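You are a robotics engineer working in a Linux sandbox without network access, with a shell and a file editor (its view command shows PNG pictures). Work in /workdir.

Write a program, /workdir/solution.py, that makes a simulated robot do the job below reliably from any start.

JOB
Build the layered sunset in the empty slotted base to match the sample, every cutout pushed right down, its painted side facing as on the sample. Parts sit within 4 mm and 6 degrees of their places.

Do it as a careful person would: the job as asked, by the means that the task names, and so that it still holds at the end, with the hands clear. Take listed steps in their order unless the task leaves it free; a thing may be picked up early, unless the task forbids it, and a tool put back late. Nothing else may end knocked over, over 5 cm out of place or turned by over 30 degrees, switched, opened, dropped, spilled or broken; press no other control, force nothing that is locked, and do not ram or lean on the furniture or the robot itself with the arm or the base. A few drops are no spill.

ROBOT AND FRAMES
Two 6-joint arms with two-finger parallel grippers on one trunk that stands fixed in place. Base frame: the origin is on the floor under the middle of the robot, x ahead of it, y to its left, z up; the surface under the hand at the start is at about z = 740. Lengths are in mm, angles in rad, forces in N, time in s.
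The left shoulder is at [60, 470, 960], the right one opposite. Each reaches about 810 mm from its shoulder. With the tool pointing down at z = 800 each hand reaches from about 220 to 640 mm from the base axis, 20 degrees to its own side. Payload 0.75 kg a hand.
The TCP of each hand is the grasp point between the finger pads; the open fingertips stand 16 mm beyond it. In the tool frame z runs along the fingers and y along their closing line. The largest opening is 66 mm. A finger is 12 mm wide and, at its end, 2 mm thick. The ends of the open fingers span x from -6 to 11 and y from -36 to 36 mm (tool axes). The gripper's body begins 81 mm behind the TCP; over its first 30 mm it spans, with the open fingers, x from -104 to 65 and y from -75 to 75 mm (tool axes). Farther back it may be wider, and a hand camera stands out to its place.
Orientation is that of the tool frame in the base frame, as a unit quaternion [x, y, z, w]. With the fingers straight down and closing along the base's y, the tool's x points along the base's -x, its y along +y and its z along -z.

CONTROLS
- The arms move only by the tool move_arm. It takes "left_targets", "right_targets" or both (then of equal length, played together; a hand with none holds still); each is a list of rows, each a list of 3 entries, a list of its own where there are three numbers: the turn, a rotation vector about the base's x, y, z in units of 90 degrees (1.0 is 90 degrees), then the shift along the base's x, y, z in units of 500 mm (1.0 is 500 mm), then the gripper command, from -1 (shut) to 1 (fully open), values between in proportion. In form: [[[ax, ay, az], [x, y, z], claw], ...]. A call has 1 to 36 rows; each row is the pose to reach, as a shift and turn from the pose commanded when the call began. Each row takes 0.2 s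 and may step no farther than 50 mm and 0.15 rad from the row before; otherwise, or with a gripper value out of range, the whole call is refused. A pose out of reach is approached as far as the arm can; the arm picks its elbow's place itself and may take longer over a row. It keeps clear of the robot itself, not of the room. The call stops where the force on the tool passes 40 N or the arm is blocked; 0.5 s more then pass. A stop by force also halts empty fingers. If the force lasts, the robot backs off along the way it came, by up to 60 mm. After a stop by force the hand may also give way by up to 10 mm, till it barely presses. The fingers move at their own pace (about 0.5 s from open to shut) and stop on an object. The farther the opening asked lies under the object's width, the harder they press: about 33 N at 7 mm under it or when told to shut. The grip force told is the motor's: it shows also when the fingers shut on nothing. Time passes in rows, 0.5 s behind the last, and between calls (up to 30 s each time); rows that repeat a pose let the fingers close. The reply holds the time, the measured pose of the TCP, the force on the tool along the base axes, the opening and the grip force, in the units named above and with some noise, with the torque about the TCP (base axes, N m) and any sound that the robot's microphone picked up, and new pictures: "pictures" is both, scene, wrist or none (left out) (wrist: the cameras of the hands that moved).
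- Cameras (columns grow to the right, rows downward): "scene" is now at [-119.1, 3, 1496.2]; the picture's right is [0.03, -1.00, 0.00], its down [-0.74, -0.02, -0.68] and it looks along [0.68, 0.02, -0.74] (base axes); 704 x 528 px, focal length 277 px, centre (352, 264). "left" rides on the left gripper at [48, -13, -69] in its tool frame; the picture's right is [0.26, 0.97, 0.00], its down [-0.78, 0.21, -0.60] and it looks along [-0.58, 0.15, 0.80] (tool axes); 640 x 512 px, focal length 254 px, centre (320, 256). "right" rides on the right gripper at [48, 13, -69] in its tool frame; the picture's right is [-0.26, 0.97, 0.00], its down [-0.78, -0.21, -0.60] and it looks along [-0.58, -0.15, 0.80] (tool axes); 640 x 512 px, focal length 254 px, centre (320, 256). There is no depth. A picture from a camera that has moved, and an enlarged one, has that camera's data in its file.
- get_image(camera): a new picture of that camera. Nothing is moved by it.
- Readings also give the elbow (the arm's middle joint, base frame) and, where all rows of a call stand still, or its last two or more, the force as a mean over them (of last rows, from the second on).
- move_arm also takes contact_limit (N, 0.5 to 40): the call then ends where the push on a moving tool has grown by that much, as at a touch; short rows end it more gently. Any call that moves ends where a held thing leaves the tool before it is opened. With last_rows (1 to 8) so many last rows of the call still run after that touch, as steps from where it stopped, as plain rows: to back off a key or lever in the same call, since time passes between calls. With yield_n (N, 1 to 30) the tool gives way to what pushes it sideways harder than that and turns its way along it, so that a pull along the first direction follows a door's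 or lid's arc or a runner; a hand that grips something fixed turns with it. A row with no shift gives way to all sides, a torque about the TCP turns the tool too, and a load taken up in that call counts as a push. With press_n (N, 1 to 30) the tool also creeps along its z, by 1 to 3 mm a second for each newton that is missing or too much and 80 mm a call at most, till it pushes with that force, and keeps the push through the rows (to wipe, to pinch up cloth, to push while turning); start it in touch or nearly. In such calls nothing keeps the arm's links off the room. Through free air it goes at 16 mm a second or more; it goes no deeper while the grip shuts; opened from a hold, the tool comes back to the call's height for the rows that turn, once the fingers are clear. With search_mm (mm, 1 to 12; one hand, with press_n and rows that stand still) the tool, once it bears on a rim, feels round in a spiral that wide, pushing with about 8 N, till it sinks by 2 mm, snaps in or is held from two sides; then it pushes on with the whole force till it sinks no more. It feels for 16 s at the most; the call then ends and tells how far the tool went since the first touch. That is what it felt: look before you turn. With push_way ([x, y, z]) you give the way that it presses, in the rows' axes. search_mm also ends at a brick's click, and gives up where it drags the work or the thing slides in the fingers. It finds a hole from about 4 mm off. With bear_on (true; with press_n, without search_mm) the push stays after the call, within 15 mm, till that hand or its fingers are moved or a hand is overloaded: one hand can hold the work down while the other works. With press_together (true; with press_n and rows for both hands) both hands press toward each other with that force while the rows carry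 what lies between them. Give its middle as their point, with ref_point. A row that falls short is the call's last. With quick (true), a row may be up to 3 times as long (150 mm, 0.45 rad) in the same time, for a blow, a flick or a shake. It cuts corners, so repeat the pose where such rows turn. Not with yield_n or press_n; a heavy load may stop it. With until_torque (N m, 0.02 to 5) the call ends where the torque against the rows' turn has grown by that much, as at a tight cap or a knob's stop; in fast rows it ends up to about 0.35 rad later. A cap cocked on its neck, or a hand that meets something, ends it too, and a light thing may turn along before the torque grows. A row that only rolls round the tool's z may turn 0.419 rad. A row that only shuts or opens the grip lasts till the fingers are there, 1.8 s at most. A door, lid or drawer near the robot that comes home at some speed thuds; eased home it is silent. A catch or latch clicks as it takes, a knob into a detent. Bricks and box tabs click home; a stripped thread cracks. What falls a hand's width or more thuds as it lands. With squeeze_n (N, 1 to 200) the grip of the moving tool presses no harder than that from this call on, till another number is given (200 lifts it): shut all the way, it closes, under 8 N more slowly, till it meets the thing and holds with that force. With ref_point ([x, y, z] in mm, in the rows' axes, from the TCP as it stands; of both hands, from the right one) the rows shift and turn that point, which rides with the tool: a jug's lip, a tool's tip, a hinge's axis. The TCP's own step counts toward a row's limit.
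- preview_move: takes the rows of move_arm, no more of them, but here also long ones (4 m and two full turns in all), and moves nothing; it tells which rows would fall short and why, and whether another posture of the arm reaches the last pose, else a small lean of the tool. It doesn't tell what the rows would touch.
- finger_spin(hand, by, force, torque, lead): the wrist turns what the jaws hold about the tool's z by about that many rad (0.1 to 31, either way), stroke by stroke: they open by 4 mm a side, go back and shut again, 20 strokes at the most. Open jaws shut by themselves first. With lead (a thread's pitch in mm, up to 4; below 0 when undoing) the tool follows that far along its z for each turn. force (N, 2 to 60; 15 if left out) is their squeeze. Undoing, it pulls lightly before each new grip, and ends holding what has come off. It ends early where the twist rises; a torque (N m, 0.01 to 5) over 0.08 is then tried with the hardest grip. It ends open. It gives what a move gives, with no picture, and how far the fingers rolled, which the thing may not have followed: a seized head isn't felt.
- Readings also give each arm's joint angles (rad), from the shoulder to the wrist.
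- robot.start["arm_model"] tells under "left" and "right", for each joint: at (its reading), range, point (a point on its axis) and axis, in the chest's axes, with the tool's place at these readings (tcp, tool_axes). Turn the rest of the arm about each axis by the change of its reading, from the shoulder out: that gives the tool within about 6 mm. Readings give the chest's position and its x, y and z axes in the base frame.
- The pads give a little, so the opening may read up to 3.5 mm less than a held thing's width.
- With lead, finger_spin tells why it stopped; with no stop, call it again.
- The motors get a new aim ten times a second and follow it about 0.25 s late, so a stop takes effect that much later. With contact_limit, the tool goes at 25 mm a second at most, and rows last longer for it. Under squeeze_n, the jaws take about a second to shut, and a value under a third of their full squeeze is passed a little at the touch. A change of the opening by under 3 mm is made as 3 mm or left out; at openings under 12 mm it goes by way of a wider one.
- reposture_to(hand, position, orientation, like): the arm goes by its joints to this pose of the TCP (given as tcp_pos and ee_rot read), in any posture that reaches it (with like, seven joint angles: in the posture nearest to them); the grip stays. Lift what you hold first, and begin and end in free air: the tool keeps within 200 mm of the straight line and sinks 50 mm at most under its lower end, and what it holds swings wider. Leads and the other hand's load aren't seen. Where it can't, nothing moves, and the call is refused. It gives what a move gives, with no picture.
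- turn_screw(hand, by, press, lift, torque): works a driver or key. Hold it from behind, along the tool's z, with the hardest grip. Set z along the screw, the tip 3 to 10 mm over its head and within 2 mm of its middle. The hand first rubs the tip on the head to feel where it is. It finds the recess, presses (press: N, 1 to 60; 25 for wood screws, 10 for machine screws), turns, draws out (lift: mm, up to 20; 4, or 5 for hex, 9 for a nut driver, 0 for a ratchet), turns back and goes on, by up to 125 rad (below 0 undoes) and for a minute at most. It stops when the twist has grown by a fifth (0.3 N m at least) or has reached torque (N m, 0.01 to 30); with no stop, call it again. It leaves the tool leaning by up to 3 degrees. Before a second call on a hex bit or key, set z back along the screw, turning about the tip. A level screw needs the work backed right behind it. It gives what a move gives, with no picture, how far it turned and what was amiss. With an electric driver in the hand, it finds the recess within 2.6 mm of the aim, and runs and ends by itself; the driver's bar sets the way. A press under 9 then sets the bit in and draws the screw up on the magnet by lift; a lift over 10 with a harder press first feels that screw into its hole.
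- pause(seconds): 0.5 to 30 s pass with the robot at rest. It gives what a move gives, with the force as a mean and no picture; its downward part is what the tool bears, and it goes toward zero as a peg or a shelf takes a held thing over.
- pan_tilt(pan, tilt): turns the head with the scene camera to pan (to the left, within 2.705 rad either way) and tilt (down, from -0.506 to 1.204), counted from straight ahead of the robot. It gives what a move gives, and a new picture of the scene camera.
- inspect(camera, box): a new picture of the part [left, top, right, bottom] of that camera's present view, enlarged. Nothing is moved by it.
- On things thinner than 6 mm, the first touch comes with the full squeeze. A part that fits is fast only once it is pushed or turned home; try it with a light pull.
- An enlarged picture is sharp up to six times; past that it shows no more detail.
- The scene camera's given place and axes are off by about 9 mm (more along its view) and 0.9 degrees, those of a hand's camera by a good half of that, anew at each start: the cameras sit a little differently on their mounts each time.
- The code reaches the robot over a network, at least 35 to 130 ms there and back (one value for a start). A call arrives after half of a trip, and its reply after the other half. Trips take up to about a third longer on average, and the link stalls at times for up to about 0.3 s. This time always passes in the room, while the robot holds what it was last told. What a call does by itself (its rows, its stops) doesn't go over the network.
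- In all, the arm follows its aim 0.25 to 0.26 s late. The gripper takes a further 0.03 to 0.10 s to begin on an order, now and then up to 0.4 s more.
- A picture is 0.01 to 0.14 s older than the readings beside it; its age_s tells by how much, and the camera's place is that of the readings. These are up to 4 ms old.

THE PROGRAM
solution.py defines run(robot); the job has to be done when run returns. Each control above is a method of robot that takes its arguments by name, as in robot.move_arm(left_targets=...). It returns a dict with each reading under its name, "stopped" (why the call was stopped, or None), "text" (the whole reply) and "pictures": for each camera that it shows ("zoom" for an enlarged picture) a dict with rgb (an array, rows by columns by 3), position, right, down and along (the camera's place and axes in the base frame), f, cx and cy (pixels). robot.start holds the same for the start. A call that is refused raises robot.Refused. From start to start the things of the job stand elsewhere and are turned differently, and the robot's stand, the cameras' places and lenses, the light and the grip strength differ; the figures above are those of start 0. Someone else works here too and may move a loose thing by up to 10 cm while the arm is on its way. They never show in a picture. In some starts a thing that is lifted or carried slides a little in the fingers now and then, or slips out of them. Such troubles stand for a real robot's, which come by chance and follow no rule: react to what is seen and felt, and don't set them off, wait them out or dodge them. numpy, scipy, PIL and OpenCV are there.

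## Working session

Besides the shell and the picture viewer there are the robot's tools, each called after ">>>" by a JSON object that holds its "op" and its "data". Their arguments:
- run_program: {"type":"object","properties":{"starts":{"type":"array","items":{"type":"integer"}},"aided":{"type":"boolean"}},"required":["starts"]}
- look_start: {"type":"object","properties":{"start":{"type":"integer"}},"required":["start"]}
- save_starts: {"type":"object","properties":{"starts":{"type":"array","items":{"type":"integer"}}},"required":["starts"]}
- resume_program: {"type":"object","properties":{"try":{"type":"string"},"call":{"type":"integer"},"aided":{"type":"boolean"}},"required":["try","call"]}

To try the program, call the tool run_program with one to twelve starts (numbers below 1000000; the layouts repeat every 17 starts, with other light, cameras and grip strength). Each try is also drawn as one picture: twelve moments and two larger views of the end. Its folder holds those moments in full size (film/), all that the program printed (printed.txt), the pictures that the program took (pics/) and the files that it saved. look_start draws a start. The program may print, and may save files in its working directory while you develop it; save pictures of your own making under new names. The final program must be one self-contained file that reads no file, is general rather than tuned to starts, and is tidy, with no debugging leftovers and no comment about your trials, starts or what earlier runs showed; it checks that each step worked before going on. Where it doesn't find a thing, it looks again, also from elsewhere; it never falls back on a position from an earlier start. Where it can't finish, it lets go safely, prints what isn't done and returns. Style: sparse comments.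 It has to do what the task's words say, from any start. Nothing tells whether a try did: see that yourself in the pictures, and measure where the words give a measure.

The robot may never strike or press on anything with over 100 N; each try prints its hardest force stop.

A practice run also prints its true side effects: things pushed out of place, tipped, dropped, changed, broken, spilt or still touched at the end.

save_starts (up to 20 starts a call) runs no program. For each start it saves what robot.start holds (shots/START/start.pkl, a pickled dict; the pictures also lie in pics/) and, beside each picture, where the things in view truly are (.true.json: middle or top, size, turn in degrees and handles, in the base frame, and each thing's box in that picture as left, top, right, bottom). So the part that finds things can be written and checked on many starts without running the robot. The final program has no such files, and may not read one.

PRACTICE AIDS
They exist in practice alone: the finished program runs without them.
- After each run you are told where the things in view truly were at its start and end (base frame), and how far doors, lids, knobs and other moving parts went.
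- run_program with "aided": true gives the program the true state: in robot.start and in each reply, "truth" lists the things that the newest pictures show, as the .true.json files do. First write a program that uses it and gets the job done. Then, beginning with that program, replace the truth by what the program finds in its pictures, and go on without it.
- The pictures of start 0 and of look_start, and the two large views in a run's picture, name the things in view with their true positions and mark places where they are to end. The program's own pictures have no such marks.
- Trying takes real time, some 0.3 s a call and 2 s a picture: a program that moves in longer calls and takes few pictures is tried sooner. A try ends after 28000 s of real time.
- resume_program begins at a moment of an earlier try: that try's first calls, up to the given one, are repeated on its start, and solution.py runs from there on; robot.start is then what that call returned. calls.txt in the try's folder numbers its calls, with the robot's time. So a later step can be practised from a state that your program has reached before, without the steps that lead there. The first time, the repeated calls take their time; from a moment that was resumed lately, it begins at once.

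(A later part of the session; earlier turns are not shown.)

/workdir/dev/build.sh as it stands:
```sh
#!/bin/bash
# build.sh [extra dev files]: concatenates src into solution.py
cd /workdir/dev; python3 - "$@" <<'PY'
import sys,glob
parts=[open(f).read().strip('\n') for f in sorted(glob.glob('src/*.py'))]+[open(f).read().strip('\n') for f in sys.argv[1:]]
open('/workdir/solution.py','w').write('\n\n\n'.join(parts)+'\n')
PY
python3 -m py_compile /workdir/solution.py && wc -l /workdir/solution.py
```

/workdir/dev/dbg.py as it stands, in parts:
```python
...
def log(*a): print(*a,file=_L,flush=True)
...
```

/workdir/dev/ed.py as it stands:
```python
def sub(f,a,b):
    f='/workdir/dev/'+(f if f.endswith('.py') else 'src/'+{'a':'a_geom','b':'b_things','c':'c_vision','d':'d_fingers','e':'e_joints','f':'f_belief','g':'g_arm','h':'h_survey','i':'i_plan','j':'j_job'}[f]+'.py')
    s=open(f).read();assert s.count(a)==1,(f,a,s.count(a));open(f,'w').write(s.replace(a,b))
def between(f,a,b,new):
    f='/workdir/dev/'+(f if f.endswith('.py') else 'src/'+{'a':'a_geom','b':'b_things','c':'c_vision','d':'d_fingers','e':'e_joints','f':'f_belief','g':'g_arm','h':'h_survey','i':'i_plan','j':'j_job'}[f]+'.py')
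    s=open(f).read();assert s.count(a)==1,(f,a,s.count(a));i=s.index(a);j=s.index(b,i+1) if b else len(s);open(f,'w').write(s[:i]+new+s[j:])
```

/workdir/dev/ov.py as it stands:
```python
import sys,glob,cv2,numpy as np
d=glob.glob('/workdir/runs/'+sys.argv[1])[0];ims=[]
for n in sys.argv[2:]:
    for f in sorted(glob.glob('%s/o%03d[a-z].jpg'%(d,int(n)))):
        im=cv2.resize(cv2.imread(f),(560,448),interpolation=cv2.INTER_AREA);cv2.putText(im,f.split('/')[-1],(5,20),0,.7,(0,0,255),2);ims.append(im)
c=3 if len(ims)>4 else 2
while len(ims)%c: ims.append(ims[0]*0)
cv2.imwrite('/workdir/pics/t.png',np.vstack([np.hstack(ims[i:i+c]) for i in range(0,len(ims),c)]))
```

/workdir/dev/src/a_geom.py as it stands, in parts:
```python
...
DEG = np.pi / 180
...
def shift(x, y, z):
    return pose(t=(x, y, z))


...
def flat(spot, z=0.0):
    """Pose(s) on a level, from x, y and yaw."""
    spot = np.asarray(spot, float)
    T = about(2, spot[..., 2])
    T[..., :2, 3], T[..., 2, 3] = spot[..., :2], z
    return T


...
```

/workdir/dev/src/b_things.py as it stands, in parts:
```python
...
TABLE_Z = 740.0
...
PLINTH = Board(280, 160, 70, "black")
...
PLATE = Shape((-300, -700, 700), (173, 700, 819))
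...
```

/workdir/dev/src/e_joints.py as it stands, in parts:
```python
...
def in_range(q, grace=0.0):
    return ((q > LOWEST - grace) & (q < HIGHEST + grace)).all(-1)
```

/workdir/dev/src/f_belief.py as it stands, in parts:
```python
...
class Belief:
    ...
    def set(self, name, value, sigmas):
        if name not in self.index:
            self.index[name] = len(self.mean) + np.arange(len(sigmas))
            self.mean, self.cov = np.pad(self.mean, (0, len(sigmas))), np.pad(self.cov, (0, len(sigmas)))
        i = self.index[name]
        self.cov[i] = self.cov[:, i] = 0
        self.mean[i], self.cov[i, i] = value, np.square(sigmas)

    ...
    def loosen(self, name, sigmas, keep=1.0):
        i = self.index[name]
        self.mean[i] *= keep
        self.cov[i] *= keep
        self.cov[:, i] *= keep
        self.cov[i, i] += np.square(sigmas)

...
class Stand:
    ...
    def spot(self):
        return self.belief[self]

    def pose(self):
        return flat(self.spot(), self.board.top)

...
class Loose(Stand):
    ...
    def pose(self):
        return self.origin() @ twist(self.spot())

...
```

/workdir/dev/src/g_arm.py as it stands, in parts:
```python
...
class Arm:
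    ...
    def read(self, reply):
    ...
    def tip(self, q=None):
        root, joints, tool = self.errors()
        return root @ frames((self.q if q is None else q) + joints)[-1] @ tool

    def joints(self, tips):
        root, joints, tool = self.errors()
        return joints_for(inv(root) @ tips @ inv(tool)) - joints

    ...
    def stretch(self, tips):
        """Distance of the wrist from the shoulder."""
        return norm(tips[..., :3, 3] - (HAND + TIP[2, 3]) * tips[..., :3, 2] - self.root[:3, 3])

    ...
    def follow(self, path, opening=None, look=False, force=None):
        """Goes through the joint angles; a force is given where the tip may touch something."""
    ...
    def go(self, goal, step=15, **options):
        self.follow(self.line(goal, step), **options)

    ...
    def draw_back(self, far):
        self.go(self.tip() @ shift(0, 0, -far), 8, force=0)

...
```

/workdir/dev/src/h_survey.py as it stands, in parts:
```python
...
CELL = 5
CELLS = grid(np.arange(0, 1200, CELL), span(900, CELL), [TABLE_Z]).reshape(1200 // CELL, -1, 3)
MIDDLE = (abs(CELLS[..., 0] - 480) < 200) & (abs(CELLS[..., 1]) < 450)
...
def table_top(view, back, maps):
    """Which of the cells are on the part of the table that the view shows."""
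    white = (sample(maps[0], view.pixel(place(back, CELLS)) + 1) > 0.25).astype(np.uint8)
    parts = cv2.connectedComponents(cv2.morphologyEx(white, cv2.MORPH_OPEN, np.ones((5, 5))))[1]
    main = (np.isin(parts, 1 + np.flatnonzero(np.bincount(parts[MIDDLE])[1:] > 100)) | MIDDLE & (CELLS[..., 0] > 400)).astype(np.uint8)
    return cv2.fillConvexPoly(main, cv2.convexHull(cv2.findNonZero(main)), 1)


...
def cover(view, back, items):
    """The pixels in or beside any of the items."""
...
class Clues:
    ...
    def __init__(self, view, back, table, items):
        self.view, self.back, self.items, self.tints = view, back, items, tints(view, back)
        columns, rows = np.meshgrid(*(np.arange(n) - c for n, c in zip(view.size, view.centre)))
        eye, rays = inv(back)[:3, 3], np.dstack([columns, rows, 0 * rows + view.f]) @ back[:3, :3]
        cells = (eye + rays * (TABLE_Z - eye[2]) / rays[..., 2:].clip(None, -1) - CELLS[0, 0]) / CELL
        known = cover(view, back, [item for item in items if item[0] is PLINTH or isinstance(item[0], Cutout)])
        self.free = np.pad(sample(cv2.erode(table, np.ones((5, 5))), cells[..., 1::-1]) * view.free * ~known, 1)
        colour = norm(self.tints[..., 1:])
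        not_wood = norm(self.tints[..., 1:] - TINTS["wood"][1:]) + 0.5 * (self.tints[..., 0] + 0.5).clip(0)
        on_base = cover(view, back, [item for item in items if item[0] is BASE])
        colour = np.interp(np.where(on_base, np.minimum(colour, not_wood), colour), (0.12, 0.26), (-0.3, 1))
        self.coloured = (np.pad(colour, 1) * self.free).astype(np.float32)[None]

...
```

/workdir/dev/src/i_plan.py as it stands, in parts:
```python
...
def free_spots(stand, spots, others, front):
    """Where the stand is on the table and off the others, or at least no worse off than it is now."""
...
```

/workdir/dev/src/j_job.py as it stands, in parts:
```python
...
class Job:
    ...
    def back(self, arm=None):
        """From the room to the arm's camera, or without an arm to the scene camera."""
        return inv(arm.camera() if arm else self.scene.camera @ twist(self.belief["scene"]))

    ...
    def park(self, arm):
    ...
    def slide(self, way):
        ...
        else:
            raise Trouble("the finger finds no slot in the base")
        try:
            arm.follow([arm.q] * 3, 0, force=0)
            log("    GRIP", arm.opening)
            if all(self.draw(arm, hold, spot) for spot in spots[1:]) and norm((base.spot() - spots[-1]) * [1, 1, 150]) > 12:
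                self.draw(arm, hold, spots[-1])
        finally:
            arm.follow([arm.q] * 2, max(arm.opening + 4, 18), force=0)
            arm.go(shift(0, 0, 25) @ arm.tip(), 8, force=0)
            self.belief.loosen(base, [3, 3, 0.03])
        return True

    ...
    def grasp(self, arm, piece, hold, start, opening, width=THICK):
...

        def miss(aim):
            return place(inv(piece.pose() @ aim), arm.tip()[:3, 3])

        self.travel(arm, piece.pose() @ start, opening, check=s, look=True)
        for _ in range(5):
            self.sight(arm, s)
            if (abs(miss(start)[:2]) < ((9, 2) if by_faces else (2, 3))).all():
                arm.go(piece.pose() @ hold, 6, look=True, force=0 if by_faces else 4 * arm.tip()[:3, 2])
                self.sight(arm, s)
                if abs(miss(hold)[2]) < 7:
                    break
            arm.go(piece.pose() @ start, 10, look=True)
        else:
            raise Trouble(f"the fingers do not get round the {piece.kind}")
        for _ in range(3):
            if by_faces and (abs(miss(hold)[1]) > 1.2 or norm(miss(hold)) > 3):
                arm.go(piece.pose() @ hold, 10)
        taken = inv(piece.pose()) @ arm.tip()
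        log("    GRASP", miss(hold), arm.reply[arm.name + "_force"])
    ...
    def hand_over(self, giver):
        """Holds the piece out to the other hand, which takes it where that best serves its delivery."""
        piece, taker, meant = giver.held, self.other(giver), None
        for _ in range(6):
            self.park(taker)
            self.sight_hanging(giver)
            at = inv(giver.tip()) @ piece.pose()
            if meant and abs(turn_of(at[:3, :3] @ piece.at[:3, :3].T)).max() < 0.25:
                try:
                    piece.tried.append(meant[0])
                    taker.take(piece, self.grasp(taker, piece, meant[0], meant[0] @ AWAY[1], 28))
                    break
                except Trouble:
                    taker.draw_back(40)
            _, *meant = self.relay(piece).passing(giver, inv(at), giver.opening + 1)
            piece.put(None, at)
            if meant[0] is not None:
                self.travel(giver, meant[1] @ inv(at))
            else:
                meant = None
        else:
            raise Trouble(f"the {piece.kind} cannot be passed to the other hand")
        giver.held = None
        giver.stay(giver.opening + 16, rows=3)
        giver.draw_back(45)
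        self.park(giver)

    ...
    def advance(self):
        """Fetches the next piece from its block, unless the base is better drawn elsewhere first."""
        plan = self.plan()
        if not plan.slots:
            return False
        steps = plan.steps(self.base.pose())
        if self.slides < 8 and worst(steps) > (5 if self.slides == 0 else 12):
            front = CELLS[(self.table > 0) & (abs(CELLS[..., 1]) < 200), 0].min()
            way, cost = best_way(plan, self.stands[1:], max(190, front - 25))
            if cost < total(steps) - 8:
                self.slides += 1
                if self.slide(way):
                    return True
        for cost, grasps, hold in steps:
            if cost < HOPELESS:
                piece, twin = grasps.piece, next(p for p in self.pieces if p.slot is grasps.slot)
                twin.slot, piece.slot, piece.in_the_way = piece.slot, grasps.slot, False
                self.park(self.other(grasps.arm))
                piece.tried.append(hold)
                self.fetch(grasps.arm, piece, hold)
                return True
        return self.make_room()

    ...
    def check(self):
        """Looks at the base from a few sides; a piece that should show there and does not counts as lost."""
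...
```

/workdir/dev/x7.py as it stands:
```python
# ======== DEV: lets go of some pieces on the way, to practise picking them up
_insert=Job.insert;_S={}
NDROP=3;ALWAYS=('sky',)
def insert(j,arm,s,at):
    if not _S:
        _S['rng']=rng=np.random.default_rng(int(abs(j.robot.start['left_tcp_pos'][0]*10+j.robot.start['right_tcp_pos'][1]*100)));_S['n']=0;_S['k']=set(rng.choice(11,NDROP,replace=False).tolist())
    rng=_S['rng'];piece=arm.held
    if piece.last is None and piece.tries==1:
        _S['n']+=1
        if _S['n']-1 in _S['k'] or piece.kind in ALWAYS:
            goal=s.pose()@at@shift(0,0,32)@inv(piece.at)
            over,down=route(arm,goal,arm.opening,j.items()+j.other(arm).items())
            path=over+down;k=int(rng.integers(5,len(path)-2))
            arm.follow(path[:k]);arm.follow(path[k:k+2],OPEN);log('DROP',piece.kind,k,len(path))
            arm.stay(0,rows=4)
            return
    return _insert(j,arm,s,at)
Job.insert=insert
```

View /workdir/pics/t.png

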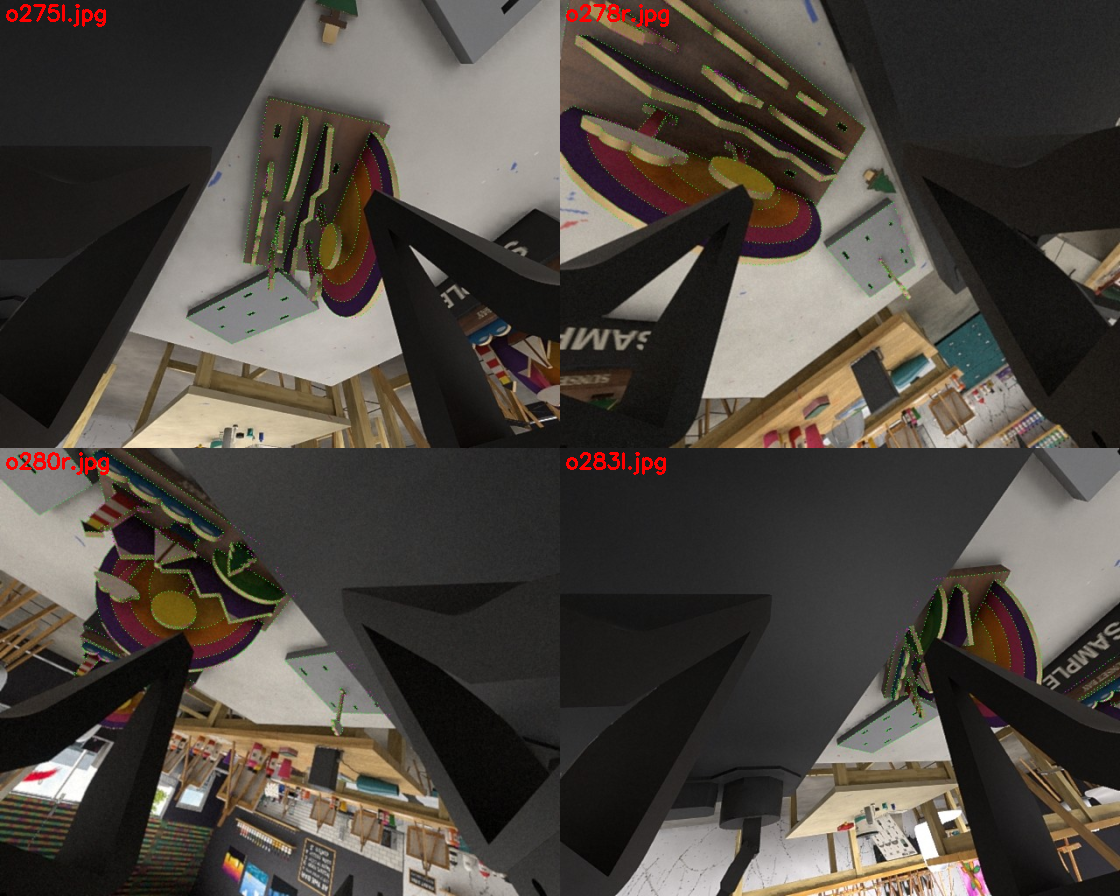

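```bash
cd /workdir/dev; python3 ov.py 042_start0 328 329 340 351; grep -n "#32[6-9]\|#33[89]\|#340" ../runs/042_start0/log.txt | cut -c1-150
```

```text
961:  #326 r n16 miss [-0.9  0.7  3. ] [ 2 -5 -7  2  6  3] [-1 -1  1  1  1 -1] 
963:  #327 l n22 miss [-0.3 -0.  -0.3] [ 0  1 -1 -1  2  3] [-1  1 -1  1 -1  1] 
965:   #327 sight sky 1.00 n179 [ 0.4  0.1  0.1 -0.2 -0.   0.1]
966:  #328 l n10 miss [-0.5 -0.2  1.6] [ 0 -4  2 -4  1  4] [-1  1  1  1 -1 -1] 
968:   #328 sight sky 0.83 n205 [-0.  -0.4  0.3 -0.1 -0.  -0. ]
969:  #329 l n5 miss [ 1.   3.1 -1.6] [ 5  0  5 -2 -3  6] [ 1  1 -1 -1 -1  1] 
971:TROUBLE #329 the sky is not where it was
972:   #329 sight sky 0.17 n31 [-0.1  0.1  0.6  0.   0.  -0. ]
1005:  #338 l n10 miss [ 0.2 -4.2  2.6] [-5 -2 -6 -5  1  5] [-1  1  1  1 -1 -1] 
1007:   #338 sight sky 0.99 n169 [-0.1 -0.   0.1  0.4  0.  -0. ]
1008:  #339 l n1 miss [-1.4  1.5 -1.6] [ 1  0  5  1  0 -2] [ 1  1  1  1  1 -1] 
1010:   #339 sight sky 0.99 n168 [ 0.1 -0.3  0.2 -0.1 -0.   0. ]
1011:  #340 l n5 miss [-1.7  0.9 -2.7] [ 0  2  5  0 -2  5] [ 0  1 -1 -1 -1  1] 
1013:TROUBLE #340 the sky is not where it was
1014:   #340 sight sky 0.12 n17 [-0.1 -0.1 -0.   0.  -0.   0. ]
```

View /workdir/pics/t.png

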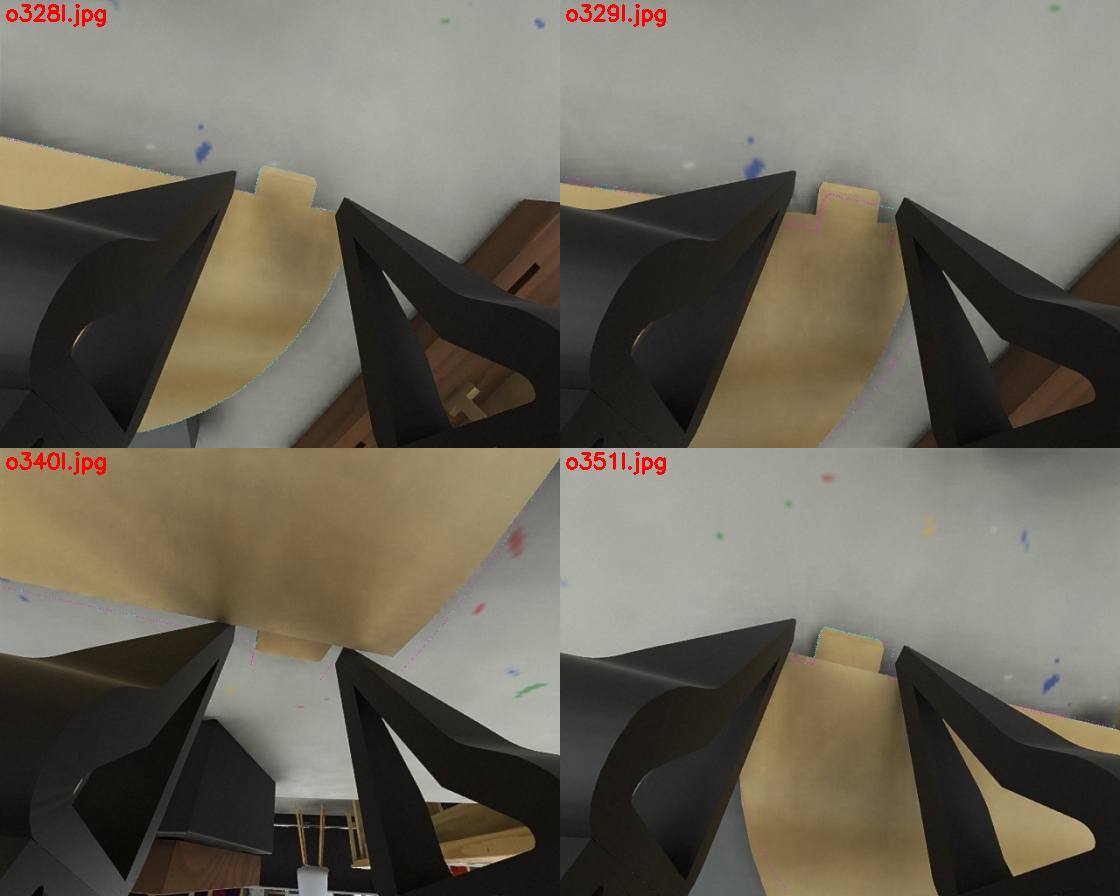

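```bash
cd /workdir/dev; cat > /tmp/e.py <<'EOF'
import sys,re; sys.path.insert(0,'/workdir/dev')
from ed import *
sub('j','''force=0 if by_faces else 4 * arm.tip()[:3, 2])
''','''force=0 if by_faces else 4 * arm.tip()[:3, 2])
                if not by_faces:
                    self.belief.loosen(s, [2] * 3 + [0.03] * 3)
''')
sub('h','''    """Which of the cells are on the part of the table that the view shows."""''','''    """Which of the cells are on the table, as far as the view tells."""''')
between('h','    main = (np.isin(','\n\n# -----','''    main = np.isin(parts, 1 + np.flatnonzero(np.bincount(parts[MIDDLE])[1:] > 100)) | MIDDLE & (CELLS[..., 0] > 400)
    table = cv2.fillConvexPoly(0 * white, cv2.convexHull(cv2.findNonZero(main.astype(np.uint8))), 1)
    table[160 // CELL:230 // CELL] = table[230 // CELL]  # the robot's plate hides this strip from the head
    return table
''')
between('h','        eye, rays = inv(back)','        self.free = np.pad','''        eye, rays = inv(back)[:3, 3], np.dstack([columns, rows, 0 * rows + view.f]) @ back[:3, :3]
        rays /= rays[..., 2:].clip(None, -1)
        cells = (eye + rays * (TABLE_Z - eye[2]) - CELLS[0, 0]) / CELL
        known = cover(view, back, [item for item in items if item[0] is PLINTH or isinstance(item[0], Cutout)])
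        known |= eye[0] + rays[..., 0] * (PLATE.high[2] - eye[2]) < PLATE.high[0] + 4
''')
EOF
python3 /tmp/e.py; sed -n 46,60p src/h_survey.py; grep -h SURVEY ../runs/03[1-4]*/log.txt | awk '{print $NF}' | sort | uniq -c; sed -i 's/^NDROP=3;ALWAYS=.*/NDROP=2;ALWAYS=()/' x7.py; ./build.sh dbg.py x7.py
```

```text
        places = places[apart(board, places, other) > -30]
    scores, best = view.rate(maps, layer, points, back @ flat(places, board.top)), []
    for _ in range(4):
        best.append(places[scores.argmax()])
        scores[(norm(places[:, :2] - best[-1][:2]) < 35) & (abs(wrap(places[:, 2] - best[-1][2])) < 20 * DEG)] = -1
    return best


def table_top(view, back, maps):
    """Which of the cells are on the table, as far as the view tells."""
    white = (sample(maps[0], view.pixel(place(back, CELLS)) + 1) > 0.25).astype(np.uint8)
    parts = cv2.connectedComponents(cv2.morphologyEx(white, cv2.MORPH_OPEN, np.ones((5, 5))))[1]
    main = np.isin(parts, 1 + np.flatnonzero(np.bincount(parts[MIDDLE])[1:] > 100)) | MIDDLE & (CELLS[..., 0] > 400)
    table = cv2.fillConvexPoly(0 * white, cv2.convexHull(cv2.findNonZero(main.astype(np.uint8))), 1)
    table[160 // CELL:230 // CELL] = table[230 // CELL]  # the robot's plate hides this strip from the head
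      6 212
      1 216
      4 220
      8 224
      7 228
     18 232
      1 272
      1 284
2337 /workdir/solution.py
```

```bash
cd /workdir/dev; sed -i 's|table\[160 // CELL:230 // CELL\] = table\[230 // CELL\]|table[160 // CELL:245 // CELL] = table[245 // CELL]|' src/h_survey.py; sed -i 's/max(190, front - 25))/max(PLATE.high[0] + 24, front - 25))/' src/j_job.py; ./build.sh dbg.py x7.py; cat > end.py <<'EOF'
import sys,glob,re
for r in sys.argv[1:]:
    for d in sorted(glob.glob('/workdir/runs/%s*'%r),key=lambda d:int(d.split('start')[1])):
        print(d.split('/')[-1],open(d+'/printed.txt').read().replace('Looking again: ','').replace('\n',' | ')[:600])
EOF
ls ../runs/042_start0 | grep -v "^o"; cat ../runs/042_start0/printed.txt | tail -3
```

```text
2337 /workdir/solution.py
calls.txt
film
film.png
log.txt
pics
printed.txt
solution.py
Looking again: the sky is not where it was
The sunset is built.
calls 458 cpu 319 placed 11 fell ['sky', 'cloud', 'tall pine', 'hill']
```

>>> {"op": "run_program", "data": {"starts": [27,31,20,22,24,32], "aided": true}}

```text
start 27: the program ran to its end; ended at 770 s after 308 calls; force stops 0; side effects: none; picture: runs/043_start27/film.png
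truly, at the start (base frame, mm): slotted base middle [427.0, -1.0, 752.0], turned -37.0 degrees; sky panel middle [341.0, 320.0, 828.0], turned -95.0 degrees; lighthouse cutout middle [294.0, 419.0, 793.0], turned -95.0 degrees; cloud cutout middle [287.0, 335.0, 804.0], turned -95.0 degrees; tall pine cutout middle [279.0, 240.0, 791.0], turned -95.0 degrees; hill cutout middle [236.0, 384.0, 773.0], turned -95.0 degrees; short pine cutout middle [225.0, 250.0, 779.0], turned -95.0 degrees; mountain cutout middle [437.0, -347.0, 788.0], turned -110.0 degrees; sun cutout middle [416.0, -244.0, 804.0], turned -110.0 degrees; sailboat cutout middle [385.0, -328.0, 788.0], turned -110.0 degrees; cloud cutout middle [355.0, -413.0, 804.0], turned -110.0 degrees; wave cutout middle [334.0, -310.0, 763.0], turned -110.0 degrees; drying block middle [286.0, 325.0, 750.0], turned -95.0 degrees; drying block middle [385.0, -328.0, 750.0], turned -110.0 degrees
truly, at the end (base frame, mm): slotted base middle [322.0, -14.0, 752.0], turned -68.0 degrees; sky panel middle [375.0, 6.0, 832.0], turned -68.0 degrees; lighthouse cutout middle [330.0, -110.0, 797.0], turned -68.0 degrees; cloud cutout middle [323.0, 59.0, 808.0], turned -68.0 degrees; tall pine cutout middle [234.0, 56.0, 795.0], turned -68.0 degrees; hill cutout middle [272.0, 37.0, 777.0], turned -68.0 degrees; short pine cutout middle [253.0, 8.0, 783.0], turned -68.0 degrees; mountain cutout middle [322.0, -15.0, 792.0], turned -68.0 degrees; sun cutout middle [348.0, -4.0, 808.0], turned -68.0 degrees; sailboat cutout middle [306.0, -49.0, 792.0], turned -68.0 degrees; cloud cutout middle [373.0, -68.0, 808.0], turned -68.0 degrees; wave cutout middle [290.0, -84.0, 767.0], turned -68.0 degrees; drying block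 middle [283.0, 325.0, 750.0], turned -95.0 degrees; drying block middle [385.0, -329.0, 750.0], turned -110.0 degrees
Looking again: the hill has slipped from the fingers
Looking again: the tall pine has slipped from the fingers
The sunset is built.
calls 308 cpu 175 placed 11 fell ['tall pine', 'hill']

start 31: the program ran to its end; ended at 655 s after 237 calls; force stops 0; side effects: none; picture: runs/043_start31/film.png
truly, at the start (base frame, mm): slotted base middle [497.0, 16.0, 752.0], turned 175.0 degrees; sky panel middle [478.0, 305.0, 828.0], turned -94.0 degrees; lighthouse cutout middle [430.0, 404.0, 793.0], turned -94.0 degrees; cloud cutout middle [424.0, 319.0, 804.0], turned -94.0 degrees; tall pine cutout middle [417.0, 224.0, 791.0], turned -94.0 degrees; hill cutout middle [373.0, 368.0, 773.0], turned -94.0 degrees; short pine cutout middle [363.0, 233.0, 779.0], turned -94.0 degrees; mountain cutout middle [671.0, -331.0, 788.0], turned -94.0 degrees; sun cutout middle [622.0, -237.0, 804.0], turned -94.0 degrees; sailboat cutout middle [616.0, -327.0, 788.0], turned -94.0 degrees; cloud cutout middle [611.0, -417.0, 804.0], turned -94.0 degrees; wave cutout middle [561.0, -324.0, 763.0], turned -94.0 degrees; drying block middle [423.0, 309.0, 750.0], turned -94.0 degrees
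truly, at the end (base frame, mm): slotted base middle [387.0, 2.0, 752.0], turned 173.0 degrees; sky panel middle [380.0, -53.0, 832.0], turned 173.0 degrees; lighthouse cutout middle [299.0, 41.0, 797.0], turned 173.0 degrees; cloud cutout middle [451.0, -34.0, 808.0], turned 173.0 degrees; tall pine cutout middle [490.0, 46.0, 795.0], turned 173.0 degrees; hill cutout middle [455.0, 22.0, 777.0], turned 173.0 degrees; short pine cutout middle [439.0, 52.0, 783.0], turned 173.0 degrees; mountain cutout middle [387.0, 2.0, 792.0], turned 173.0 degrees; sun cutout middle [383.0, -26.0, 808.0], turned 173.0 degrees; sailboat cutout middle [364.0, 33.0, 792.0], turned 173.0 degrees; cloud cutout middle [316.0, -18.0, 808.0], turned 173.0 degrees; wave cutout middle [341.0, 64.0, 767.0], turned 173.0 degrees; drying block middle [423.0, 309.0, 750.0], turned -94.0 degrees
Looking again: the short pine has slipped from the fingers
Looking again: the cloud has slipped from the fingers
The sunset is built.
calls 237 cpu 119 placed 11 fell ['short pine', 'cloud']

start 20: the program ran to its end; ended at 791 s after 306 calls; force stops 1, the hardest at 40 N; side effects: none; picture: runs/043_start20/film.png
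truly, at the start (base frame, mm): slotted base middle [376.0, -63.0, 752.0], turned -167.0 degrees; sky panel middle [432.0, 195.0, 828.0], turned -113.0 degrees; lighthouse cutout middle [418.0, 304.0, 793.0], turned -113.0 degrees; cloud cutout middle [385.0, 226.0, 804.0], turned -113.0 degrees; tall pine cutout middle [348.0, 138.0, 791.0], turned -113.0 degrees; hill cutout middle [352.0, 289.0, 773.0], turned -113.0 degrees; short pine cutout middle [300.0, 164.0, 779.0], turned -113.0 degrees; mountain cutout middle [456.0, -336.0, 788.0], turned -94.0 degrees; sun cutout middle [407.0, -242.0, 804.0], turned -94.0 degrees; sailboat cutout middle [401.0, -332.0, 788.0], turned -94.0 degrees; cloud cutout middle [395.0, -422.0, 804.0], turned -94.0 degrees; wave cutout middle [346.0, -328.0, 763.0], turned -94.0 degrees; drying block middle [381.0, 217.0, 750.0], turned -113.0 degrees; drying block middle [401.0, -332.0, 750.0], turned -94.0 degrees
truly, at the end (base frame, mm): slotted base middle [336.0, -22.0, 752.0], turned 177.0 degrees; sky panel middle [332.0, -78.0, 832.0], turned 177.0 degrees; lighthouse cutout middle [245.0, 12.0, 798.0], turned 177.0 degrees; cloud cutout middle [266.0, -46.0, 808.0], turned 177.0 degrees; tall pine cutout middle [437.0, 29.0, 795.0], turned 177.0 degrees; hill cutout middle [404.0, 2.0, 777.0], turned 177.0 degrees; short pine cutout middle [385.0, 32.0, 783.0], turned 177.0 degrees; mountain cutout middle [336.0, -22.0, 792.0], turned 177.0 degrees; sun cutout middle [334.0, -50.0, 808.0], turned 177.0 degrees; sailboat cutout middle [312.0, 8.0, 792.0], turned 177.0 degrees; cloud cutout middle [402.0, -54.0, 808.0], turned 177.0 degrees; wave cutout middle [287.0, 37.0, 767.0], turned 177.0 degrees; drying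 block middle [399.0, -333.0, 750.0], turned -94.0 degrees
Looking again: a move was stopped: stopped in row 2 (left hand): the force on the tool passed its limit at 40 N (the readings are from after the stop); the commanded pose is now the measured one
Looking again: the cloud has slipped from the fingers
Looking again: the sun has slipped from the fingers
The sunset is built.
calls 306 cpu 146 placed 11 fell ['cloud', 'sun']

start 22: the program ran to its end; ended at 806 s after 295 calls; force stops 0; side effects: none; picture: runs/043_start22/film.png
truly, at the start (base frame, mm): slotted base middle [516.0, 56.0, 752.0], turned -174.0 degrees; sky panel middle [490.0, 334.0, 828.0], turned -108.0 degrees; lighthouse cutout middle [467.0, 442.0, 793.0], turned -108.0 degrees; cloud cutout middle [440.0, 361.0, 804.0], turned -108.0 degrees; tall pine cutout middle [411.0, 270.0, 791.0], turned -108.0 degrees; hill cutout middle [402.0, 421.0, 773.0], turned -108.0 degrees; short pine cutout middle [360.0, 292.0, 779.0], turned -108.0 degrees; mountain cutout middle [437.0, -255.0, 788.0], turned -56.0 degrees; sun cutout middle [341.0, -211.0, 804.0], turned -56.0 degrees; sailboat cutout middle [391.0, -286.0, 788.0], turned -56.0 degrees; cloud cutout middle [442.0, -360.0, 804.0], turned -56.0 degrees; wave cutout middle [346.0, -316.0, 763.0], turned -56.0 degrees; drying block middle [437.0, 351.0, 750.0], turned -108.0 degrees; drying block middle [391.0, -286.0, 750.0], turned -56.0 degrees
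truly, at the end (base frame, mm): slotted base middle [339.0, 14.0, 752.0], turned -170.0 degrees; sky panel middle [348.0, -41.0, 832.0], turned -170.0 degrees; lighthouse cutout middle [243.0, 25.0, 797.0], turned -170.0 degrees; cloud cutout middle [276.0, -26.0, 808.0], turned -170.0 degrees; tall pine cutout middle [425.0, 86.0, 795.0], turned -170.0 degrees; hill cutout middle [399.0, 53.0, 777.0], turned -170.0 degrees; short pine cutout middle [374.0, 77.0, 783.0], turned -170.0 degrees; mountain cutout middle [339.0, 13.0, 792.0], turned -170.0 degrees; sun cutout middle [343.0, -14.0, 808.0], turned -170.0 degrees; sailboat cutout middle [308.0, 36.0, 792.0], turned -170.0 degrees; cloud cutout middle [410.0, -2.0, 808.0], turned -170.0 degrees; wave cutout middle [277.0, 59.0, 767.0], turned -170.0 degrees; drying block middle [437.0, 351.0, 750.0], turned -108.0 degrees; drying block middle [390.0, -287.0, 750.0], turned -56.0 degrees
Looking again: the hill has slipped from the fingers
Looking again: the tall pine has slipped from the fingers
Looking again: the left arm has no clear way
The sunset is built.
calls 295 cpu 161 placed 11 fell ['tall pine', 'hill']

start 24: the program ran to its end; ended at 738 s after 279 calls; force stops 0; side effects: none; picture: runs/043_start24/film.png
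truly, at the start (base frame, mm): slotted base middle [398.0, 38.0, 752.0], turned -126.0 degrees; sky panel middle [380.0, 405.0, 828.0], turned -78.0 degrees; lighthouse cutout middle [306.0, 486.0, 793.0], turned -78.0 degrees; cloud cutout middle [324.0, 403.0, 804.0], turned -78.0 degrees; tall pine cutout middle [345.0, 310.0, 791.0], turned -78.0 degrees; hill cutout middle [261.0, 436.0, 773.0], turned -78.0 degrees; short pine cutout middle [290.0, 304.0, 779.0], turned -78.0 degrees; mountain cutout middle [399.0, -259.0, 788.0], turned -64.0 degrees; sun cutout middle [310.0, -202.0, 804.0], turned -64.0 degrees; sailboat cutout middle [350.0, -283.0, 788.0], turned -64.0 degrees; cloud cutout middle [389.0, -364.0, 804.0], turned -64.0 degrees; wave cutout middle [300.0, -307.0, 763.0], turned -64.0 degrees; drying block middle [327.0, 394.0, 750.0], turned -78.0 degrees; drying block middle [350.0, -283.0, 750.0], turned -64.0 degrees; glued sunset sample middle [687.0, 39.0, 862.0], turned -83.0 degrees
truly, at the end (base frame, mm): slotted base middle [296.0, 24.0, 752.0], turned -104.0 degrees; sky panel middle [350.0, 11.0, 832.0], turned -104.0 degrees; lighthouse cutout middle [247.0, -58.0, 797.0], turned -104.0 degrees; cloud cutout middle [340.0, 84.0, 808.0], turned -104.0 degrees; tall pine cutout middle [265.0, 133.0, 795.0], turned -104.0 degrees; hill cutout middle [285.0, 95.0, 777.0], turned -104.0 degrees; short pine cutout middle [253.0, 83.0, 783.0], turned -104.0 degrees; mountain cutout middle [296.0, 24.0, 792.0], turned -104.0 degrees; sun cutout middle [323.0, 17.0, 808.0], turned -104.0 degrees; sailboat cutout middle [263.0, 5.0, 792.0], turned -104.0 degrees; cloud cutout middle [307.0, -48.0, 808.0], turned -104.0 degrees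; wave cutout middle [229.0, -13.0, 767.0], turned -104.0 degrees; drying block middle [325.0, 395.0, 750.0], turned -78.0 degrees; drying block middle [349.0, -283.0, 750.0], turned -64.0 degrees
Looking again: the hill has slipped from the fingers
Looking again: the sun has slipped from the fingers
The sunset is built.
calls 279 cpu 152 placed 11 fell ['hill', 'sun']

start 32: the program ran to its end; ended at 667 s after 261 calls; force stops 0; side effects: none; picture: runs/043_start32/film.png
truly, at the start (base frame, mm): slotted base middle [442.0, 127.0, 752.0], turned -57.0 degrees; sky panel middle [486.0, 445.0, 828.0], turned -92.0 degrees; lighthouse cutout middle [435.0, 542.0, 793.0], turned -92.0 degrees; cloud cutout middle [431.0, 457.0, 804.0], turned -92.0 degrees; tall pine cutout middle [427.0, 362.0, 791.0], turned -92.0 degrees; hill cutout middle [378.0, 504.0, 773.0], turned -92.0 degrees; short pine cutout middle [373.0, 369.0, 779.0], turned -92.0 degrees; mountain cutout middle [346.0, -211.0, 788.0], turned -80.0 degrees; sun cutout middle [276.0, -132.0, 804.0], turned -80.0 degrees; sailboat cutout middle [292.0, -220.0, 788.0], turned -80.0 degrees; cloud cutout middle [307.0, -309.0, 804.0], turned -80.0 degrees; wave cutout middle [238.0, -230.0, 763.0], turned -80.0 degrees; drying block middle [292.0, -220.0, 750.0], turned -80.0 degrees; glued sunset sample middle [699.0, 54.0, 862.0], turned -84.0 degrees; drying block middle [431.0, 447.0, 750.0], turned -92.0 degrees
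truly, at the end (base frame, mm): slotted base middle [290.0, 69.0, 752.0], turned -82.0 degrees; sky panel middle [345.0, 77.0, 832.0], turned -82.0 degrees; lighthouse cutout middle [276.0, -26.0, 797.0], turned -81.0 degrees; cloud cutout middle [308.0, 140.0, 808.0], turned -81.0 degrees; tall pine cutout middle [220.0, 158.0, 795.0], turned -81.0 degrees; hill cutout middle [253.0, 131.0, 777.0], turned -81.0 degrees; short pine cutout middle [228.0, 107.0, 783.0], turned -81.0 degrees; mountain cutout middle [290.0, 69.0, 792.0], turned -82.0 degrees; sun cutout middle [318.0, 73.0, 808.0], turned -82.0 degrees; sailboat cutout middle [266.0, 39.0, 792.0], turned -81.0 degrees; cloud cutout middle [328.0, 5.0, 808.0], turned -82.0 degrees; wave cutout middle [242.0, 9.0, 767.0], turned -81.0 degrees; drying block middle [429.0, 447.0, 750.0], turned -92.0 degrees; drying block middle [290.0, -220.0, 750.0], turned -80.0 degrees
Looking again: the wave has slipped from the fingers
Looking again: the sun has slipped from the fingers
The sunset is built.
calls 261 cpu 140 placed 11 fell ['sun', 'wave']
```

```bash
cd /workdir/runs; grep -n "TROUBLE" -B22 -A6 -m1 043_start20/log.txt | grep -v "parts {}" | cut -c1-170; grep -n "no clear way" -B12 -A5 043_start22/log.txt | grep -v "parts {}" | cut -c1-170
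```

```text
52-  #26 l n9 miss [2.3 1.8 1.4] [  5 -11  17   0 -14  -1] [ 1  1  1  1 -1 -1] 
54-   #26 sight base 0.95 n318 [ 0.  -0.1  0.2 -0.   0.   0. ]
55-  #27 l n3 miss [ 0.3 -0.9 -1.3] [ -1   0   6   3 -13  -4] [-1  1  1  0 -1 -1] 
56-  #28 l n4 miss [-0.3  0.7 -0.8] [ 0  3 -3  1  5  3] [ 0  1 -1  0 -1  1] 
58-   #28 sight base 0.95 n266 [ 0.   0.1 -0.1  0.   0.1  0. ]
59-    HOOK [ 0.1 -0.8 -7.6] [-4.3, 8.2, 5.5]
60-  #29 l n3 miss [ 0.2 -0.3 -0.2] [ 0  2 -4  0  3  2] [0 0 0 0 0 0] 
61-    GRIP 13.4
62-  #30 l n6 miss [ 3.7  7.6 -2. ] [12  7 -6  1 29 -1] [ 1 -1  1  1 -1  1] 
64-   #30 sight base 0.93 n215 [-2.2 -3.   0.2  0.   0.   0.8]
65-  #30 draw lag [ 6.6 11.5  1.6] [ 2.1  2.6 -4.7 -1.7 -0.4 -0.8] [ 91.  -66.5 -10.2] 13.6 [5.7, -8.0, 0.0] [-0.19, -0.08, 0.2]
66-  #31 l n6 miss [ 3.1 10.8 -2.4] [16  2  5 -2 27 -8] [ 0 -1  1  1 -1  1] 
68-   #31 sight base 0.93 n228 [-2.9 -3.5  0.1 -0.1  0.   2. ]
69-  #31 draw lag [ 8.3 15.6  3.5] [ 2.9  2.9 -5.8 -1.7 -0.9 -2. ] [ 91.7 -66.4 -10.4] 13.8 [4.4, -5.6, 0.6] [-0.12, -0.07, 0.43]
70-  #32 l n6 miss [-2.4 -5.4 -2.5] [ -1   6  -1 -21 -22 -16] [-1  1 -1 -1  1  1] 
72-   #32 sight base 0.93 n221 [-1.9 -2.8  0.1 -0.  -0.1  1.7]
73-  #32 draw lag [ 1.7 -0.6  3.2] [ 1.8  2.5 -1.4  1.4 -0.4 -1.6] [ 91.7 -66.1 -10.7] 13.6 [-1.4, 6.9, 0.5] [0.31, -0.14, 0.44]
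74:TROUBLE #33 a move was stopped: stopped in row 2 (left hand): the force on the tool passed its limit at 40 N (the readings are from after the stop); the commanded pose
75-  #33 l n2 miss [-0.2 -0.9  0.5] [-3  0 -3  7  2  5] [0 0 0 0 0 0] stopped in row 2 (left hand): the force on the tool passed its limit at 40 N (the readings are from 
76-SLID [ 338.8  -23.5 -184.1]
77-  #34 l n33 miss [ 0.2 -4.6  9.9] [-12  16 -44 -11  39 -16] [ 1 -1  1 -1  1  1] 
78-  scene base 0.95
79-  scene block 1 0.89
80-  scene block 2 0.82
738-    HUNG [-0.4 -1.5  2.3  5.9 12.3 -5.5]
739-  #242 r n15 miss [ 0.1 -2.3 -0.9] [-3 -5 10  2 -2 -5] [ 1  1 -1 -1 -1 -1] 
741-   #242 sight tall pine 0.69 n58 [-0.1 -0.3 -0.9 -0.   0.1 -0.3]
742-  #243 r n4 miss [ 0.7 -1.6  1.4] [ -5  -4   0   9   4 -12] [-1  1 -1  1  1 -1] 
744-   #243 sight tall pine 0.60 n61 [-0.  -0.2 -0.3 -0.1  0.  -0.2]
745-  #244 r n5 miss [-2.2 -0.   1.1] [ 4 -6  8 -2 -2  1] [-1  1 -1  1 -1  1] 
747-TROUBLE #244 the tall pine is not where it was
748-   #244 sight tall pine 0.52 n66 [-0.  -0.3 -0.1  0.1 -0.  -0.3]
749-  #245 r n5 miss [ 0.7 -0.  -1.2] [ 0  5 -5 -1  5  1] [ 1 -1  1  0  1  0] 
750:TROUBLE #245 the left arm has no clear way
751-HANDED [32.6, 27.5]
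752-  #246 l n18 miss [-2.   3.7 -1.2] [ 7 -8 13  6 -6  7] [ 1 -1  1  1  1  1] 
753-  #247 r n17 miss [ 1.7 -0.3  0.1] [ 3  3 -2 -5 -5  3] [-1 -1  1  1  1  1] 
754-  scene base 0.75
755-  scene block 1 0.99
```

```bash
cd /workdir/dev; cat > /tmp/e.py <<'EOF'
import sys,re; sys.path.insert(0,'/workdir/dev')
from ed import *
sub('j','''            arm.follow([arm.q] * 2, max(arm.opening + 4, 18), force=0)
''','''            arm.go(shift(0, 0, 4) @ arm.tip(), 1.5, opening=arm.opening + 4, force=0)
''')
sub('j','''                    taker.draw_back(40)
''','''                    taker.draw_back(40)
                    self.park(taker)
''')
EOF
python3 /tmp/e.py; python3 end.py 029 030 031 032 033 034 | cut -c1-260
```

```text
029_start2 calls 212 cpu 49 placed 11 [] | 
029_start3 the fingertips slid off the base | the fingertips slid off the base | calls 246 cpu 61 placed 11 ['mountain'] | 
029_start5 calls 227 cpu 52 placed 11 [] | 
029_start6 the fingertips slid off the base | the base is not where it was | the base is not where it was | a move was stopped: stopped in row 5 (right hand): the force on the tool passed its limit at 40 N (the readings are from after the stop); the commanded 
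029_start10 calls 261 cpu 55 placed 11 [] | 
029_start12 calls 189 cpu 42 placed 11 [] | 
030_start2 the base is not where it was | stop 42 | 
030_start3 the base is not where it was | stop 42 | 
030_start8 stop 38 | 
030_start14 stop 36 | 
031_start100 the sky does not go into its slot | the sky does not go into its slot | the sky does not go into its slot | the sky does not go into its slot | the sky does not go into its slot | the sky does not go into its slot | the sky does not go into its sl
031_start101 a move was stopped: stopped in row 6 (left hand): the held thing left the tool; the commanded pose is now the measured one | calls 181 cpu 55 placed 9 [] | 
031_start102 calls 227 cpu 62 placed 11 [] | 
031_start103 calls 256 cpu 68 placed 11 [] | 
031_start104 the base has slipped from the fingers | calls 224 cpu 64 placed 11 [] | 
031_start105 calls 236 cpu 63 placed 11 [] | 
031_start106 calls 197 cpu 56 placed 11 [] | 
031_start107 calls 209 cpu 61 placed 11 [] | 
031_start108 calls 197 cpu 64 placed 11 [] | 
031_start109 calls 217 cpu 61 placed 11 [] | 
031_start110 a move was stopped: stopped in row 4 (right hand): the held thing left the tool; the commanded pose is now the measured one | calls 249 cpu 64 placed 11 [] | 
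031_start111 calls 203 cpu 58 placed 11 [] | 
032_start110 a move was stopped: stopped in row 10 (right hand): the held thing left the tool; the commanded pose is now the measured one | calls 158 cpu 46 placed 6 [] | 
033_start100 calls 225 cpu 78 placed 11 [] | 
033_start104 calls 244 cpu 75 placed 11 [] | 
033_start106 calls 215 cpu 55 placed 11 [] | 
033_start108 calls 265 cpu 78 placed 11 [] | 
034_start0 DROP lighthouse 13 [445.4 327.4 934.5] [([432.0, 443.0, 755.0], 105)] | DROP sailboat 6 [ 487.3 -355.   907.4] [([506.0, -348.0, 793.0], 22)] | 
034_start1 DROP short pine 14 [350.5 192.1 948.3] [([459.0, 317.0, 791.0], 0), ([382.0, 260.0, 773.0], 0)] | a move was stopped: stopped in row 8 (left hand): the held thing left the tool; the commanded pose is now the measured one | calls 85 cpu 38 placed 1 [
034_start2 DROP short pine 11 [377.9 327.  952. ] [([422.0, 316.0, 791.0], 0), ([374.0, 342.0, 779.0], 0)] | DROP cloud 6 [ 560.1 -375.1  909.5] [([458.0, 403.0, 804.0], 0), ([562.0, -375.0, 804.0], 6)] | 
```

```bash
cd /workdir/dev; cat > x8.py <<'EOF'
# ======== DEV: makes the program's idea of a stand wrong, as if it had been moved
_travel=Job.travel;_S={}
def travel(j,arm,goal,opening=None,check=None,look=False):
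    if not _S:
        _S['rng']=rng=np.random.default_rng(int(abs(j.robot.start['left_tcp_pos'][0]*10+j.robot.start['right_tcp_pos'][1]*100)));_S['n']=0;_S['k']=set(rng.choice(20,3,replace=False).tolist())
    rng=_S['rng']
    if check is not None and check.board:
        _S['n']+=1
        if _S['n']-1 in _S['k']:
            for _ in range(200):
                a=rng.uniform(0,6.28);d=rng.uniform(15,100);spot=check.spot()+[d*np.cos(a),d*np.sin(a),rng.uniform(-.25,.25)]
                g=flat(spot,check.board.top)@inv(check.pose())@goal
                if free_spots(check,spot[None],[s for s in j.stands if s is not check],200)[0] and arm.stretch(g)<570 and in_range(arm.joints(g)):
                    log('DROP moved',check.name,(spot-check.spot())/[1,1,DEG]);print('moved',check.name,round(d))
                    j.belief.mean[j.belief.index[check]]=spot;goal=g;break
    return _travel(j,arm,goal,opening,check,look)
Job.travel=travel
EOF
./build.sh dbg.py x8.py
```

```text
2337 /workdir/solution.py
```

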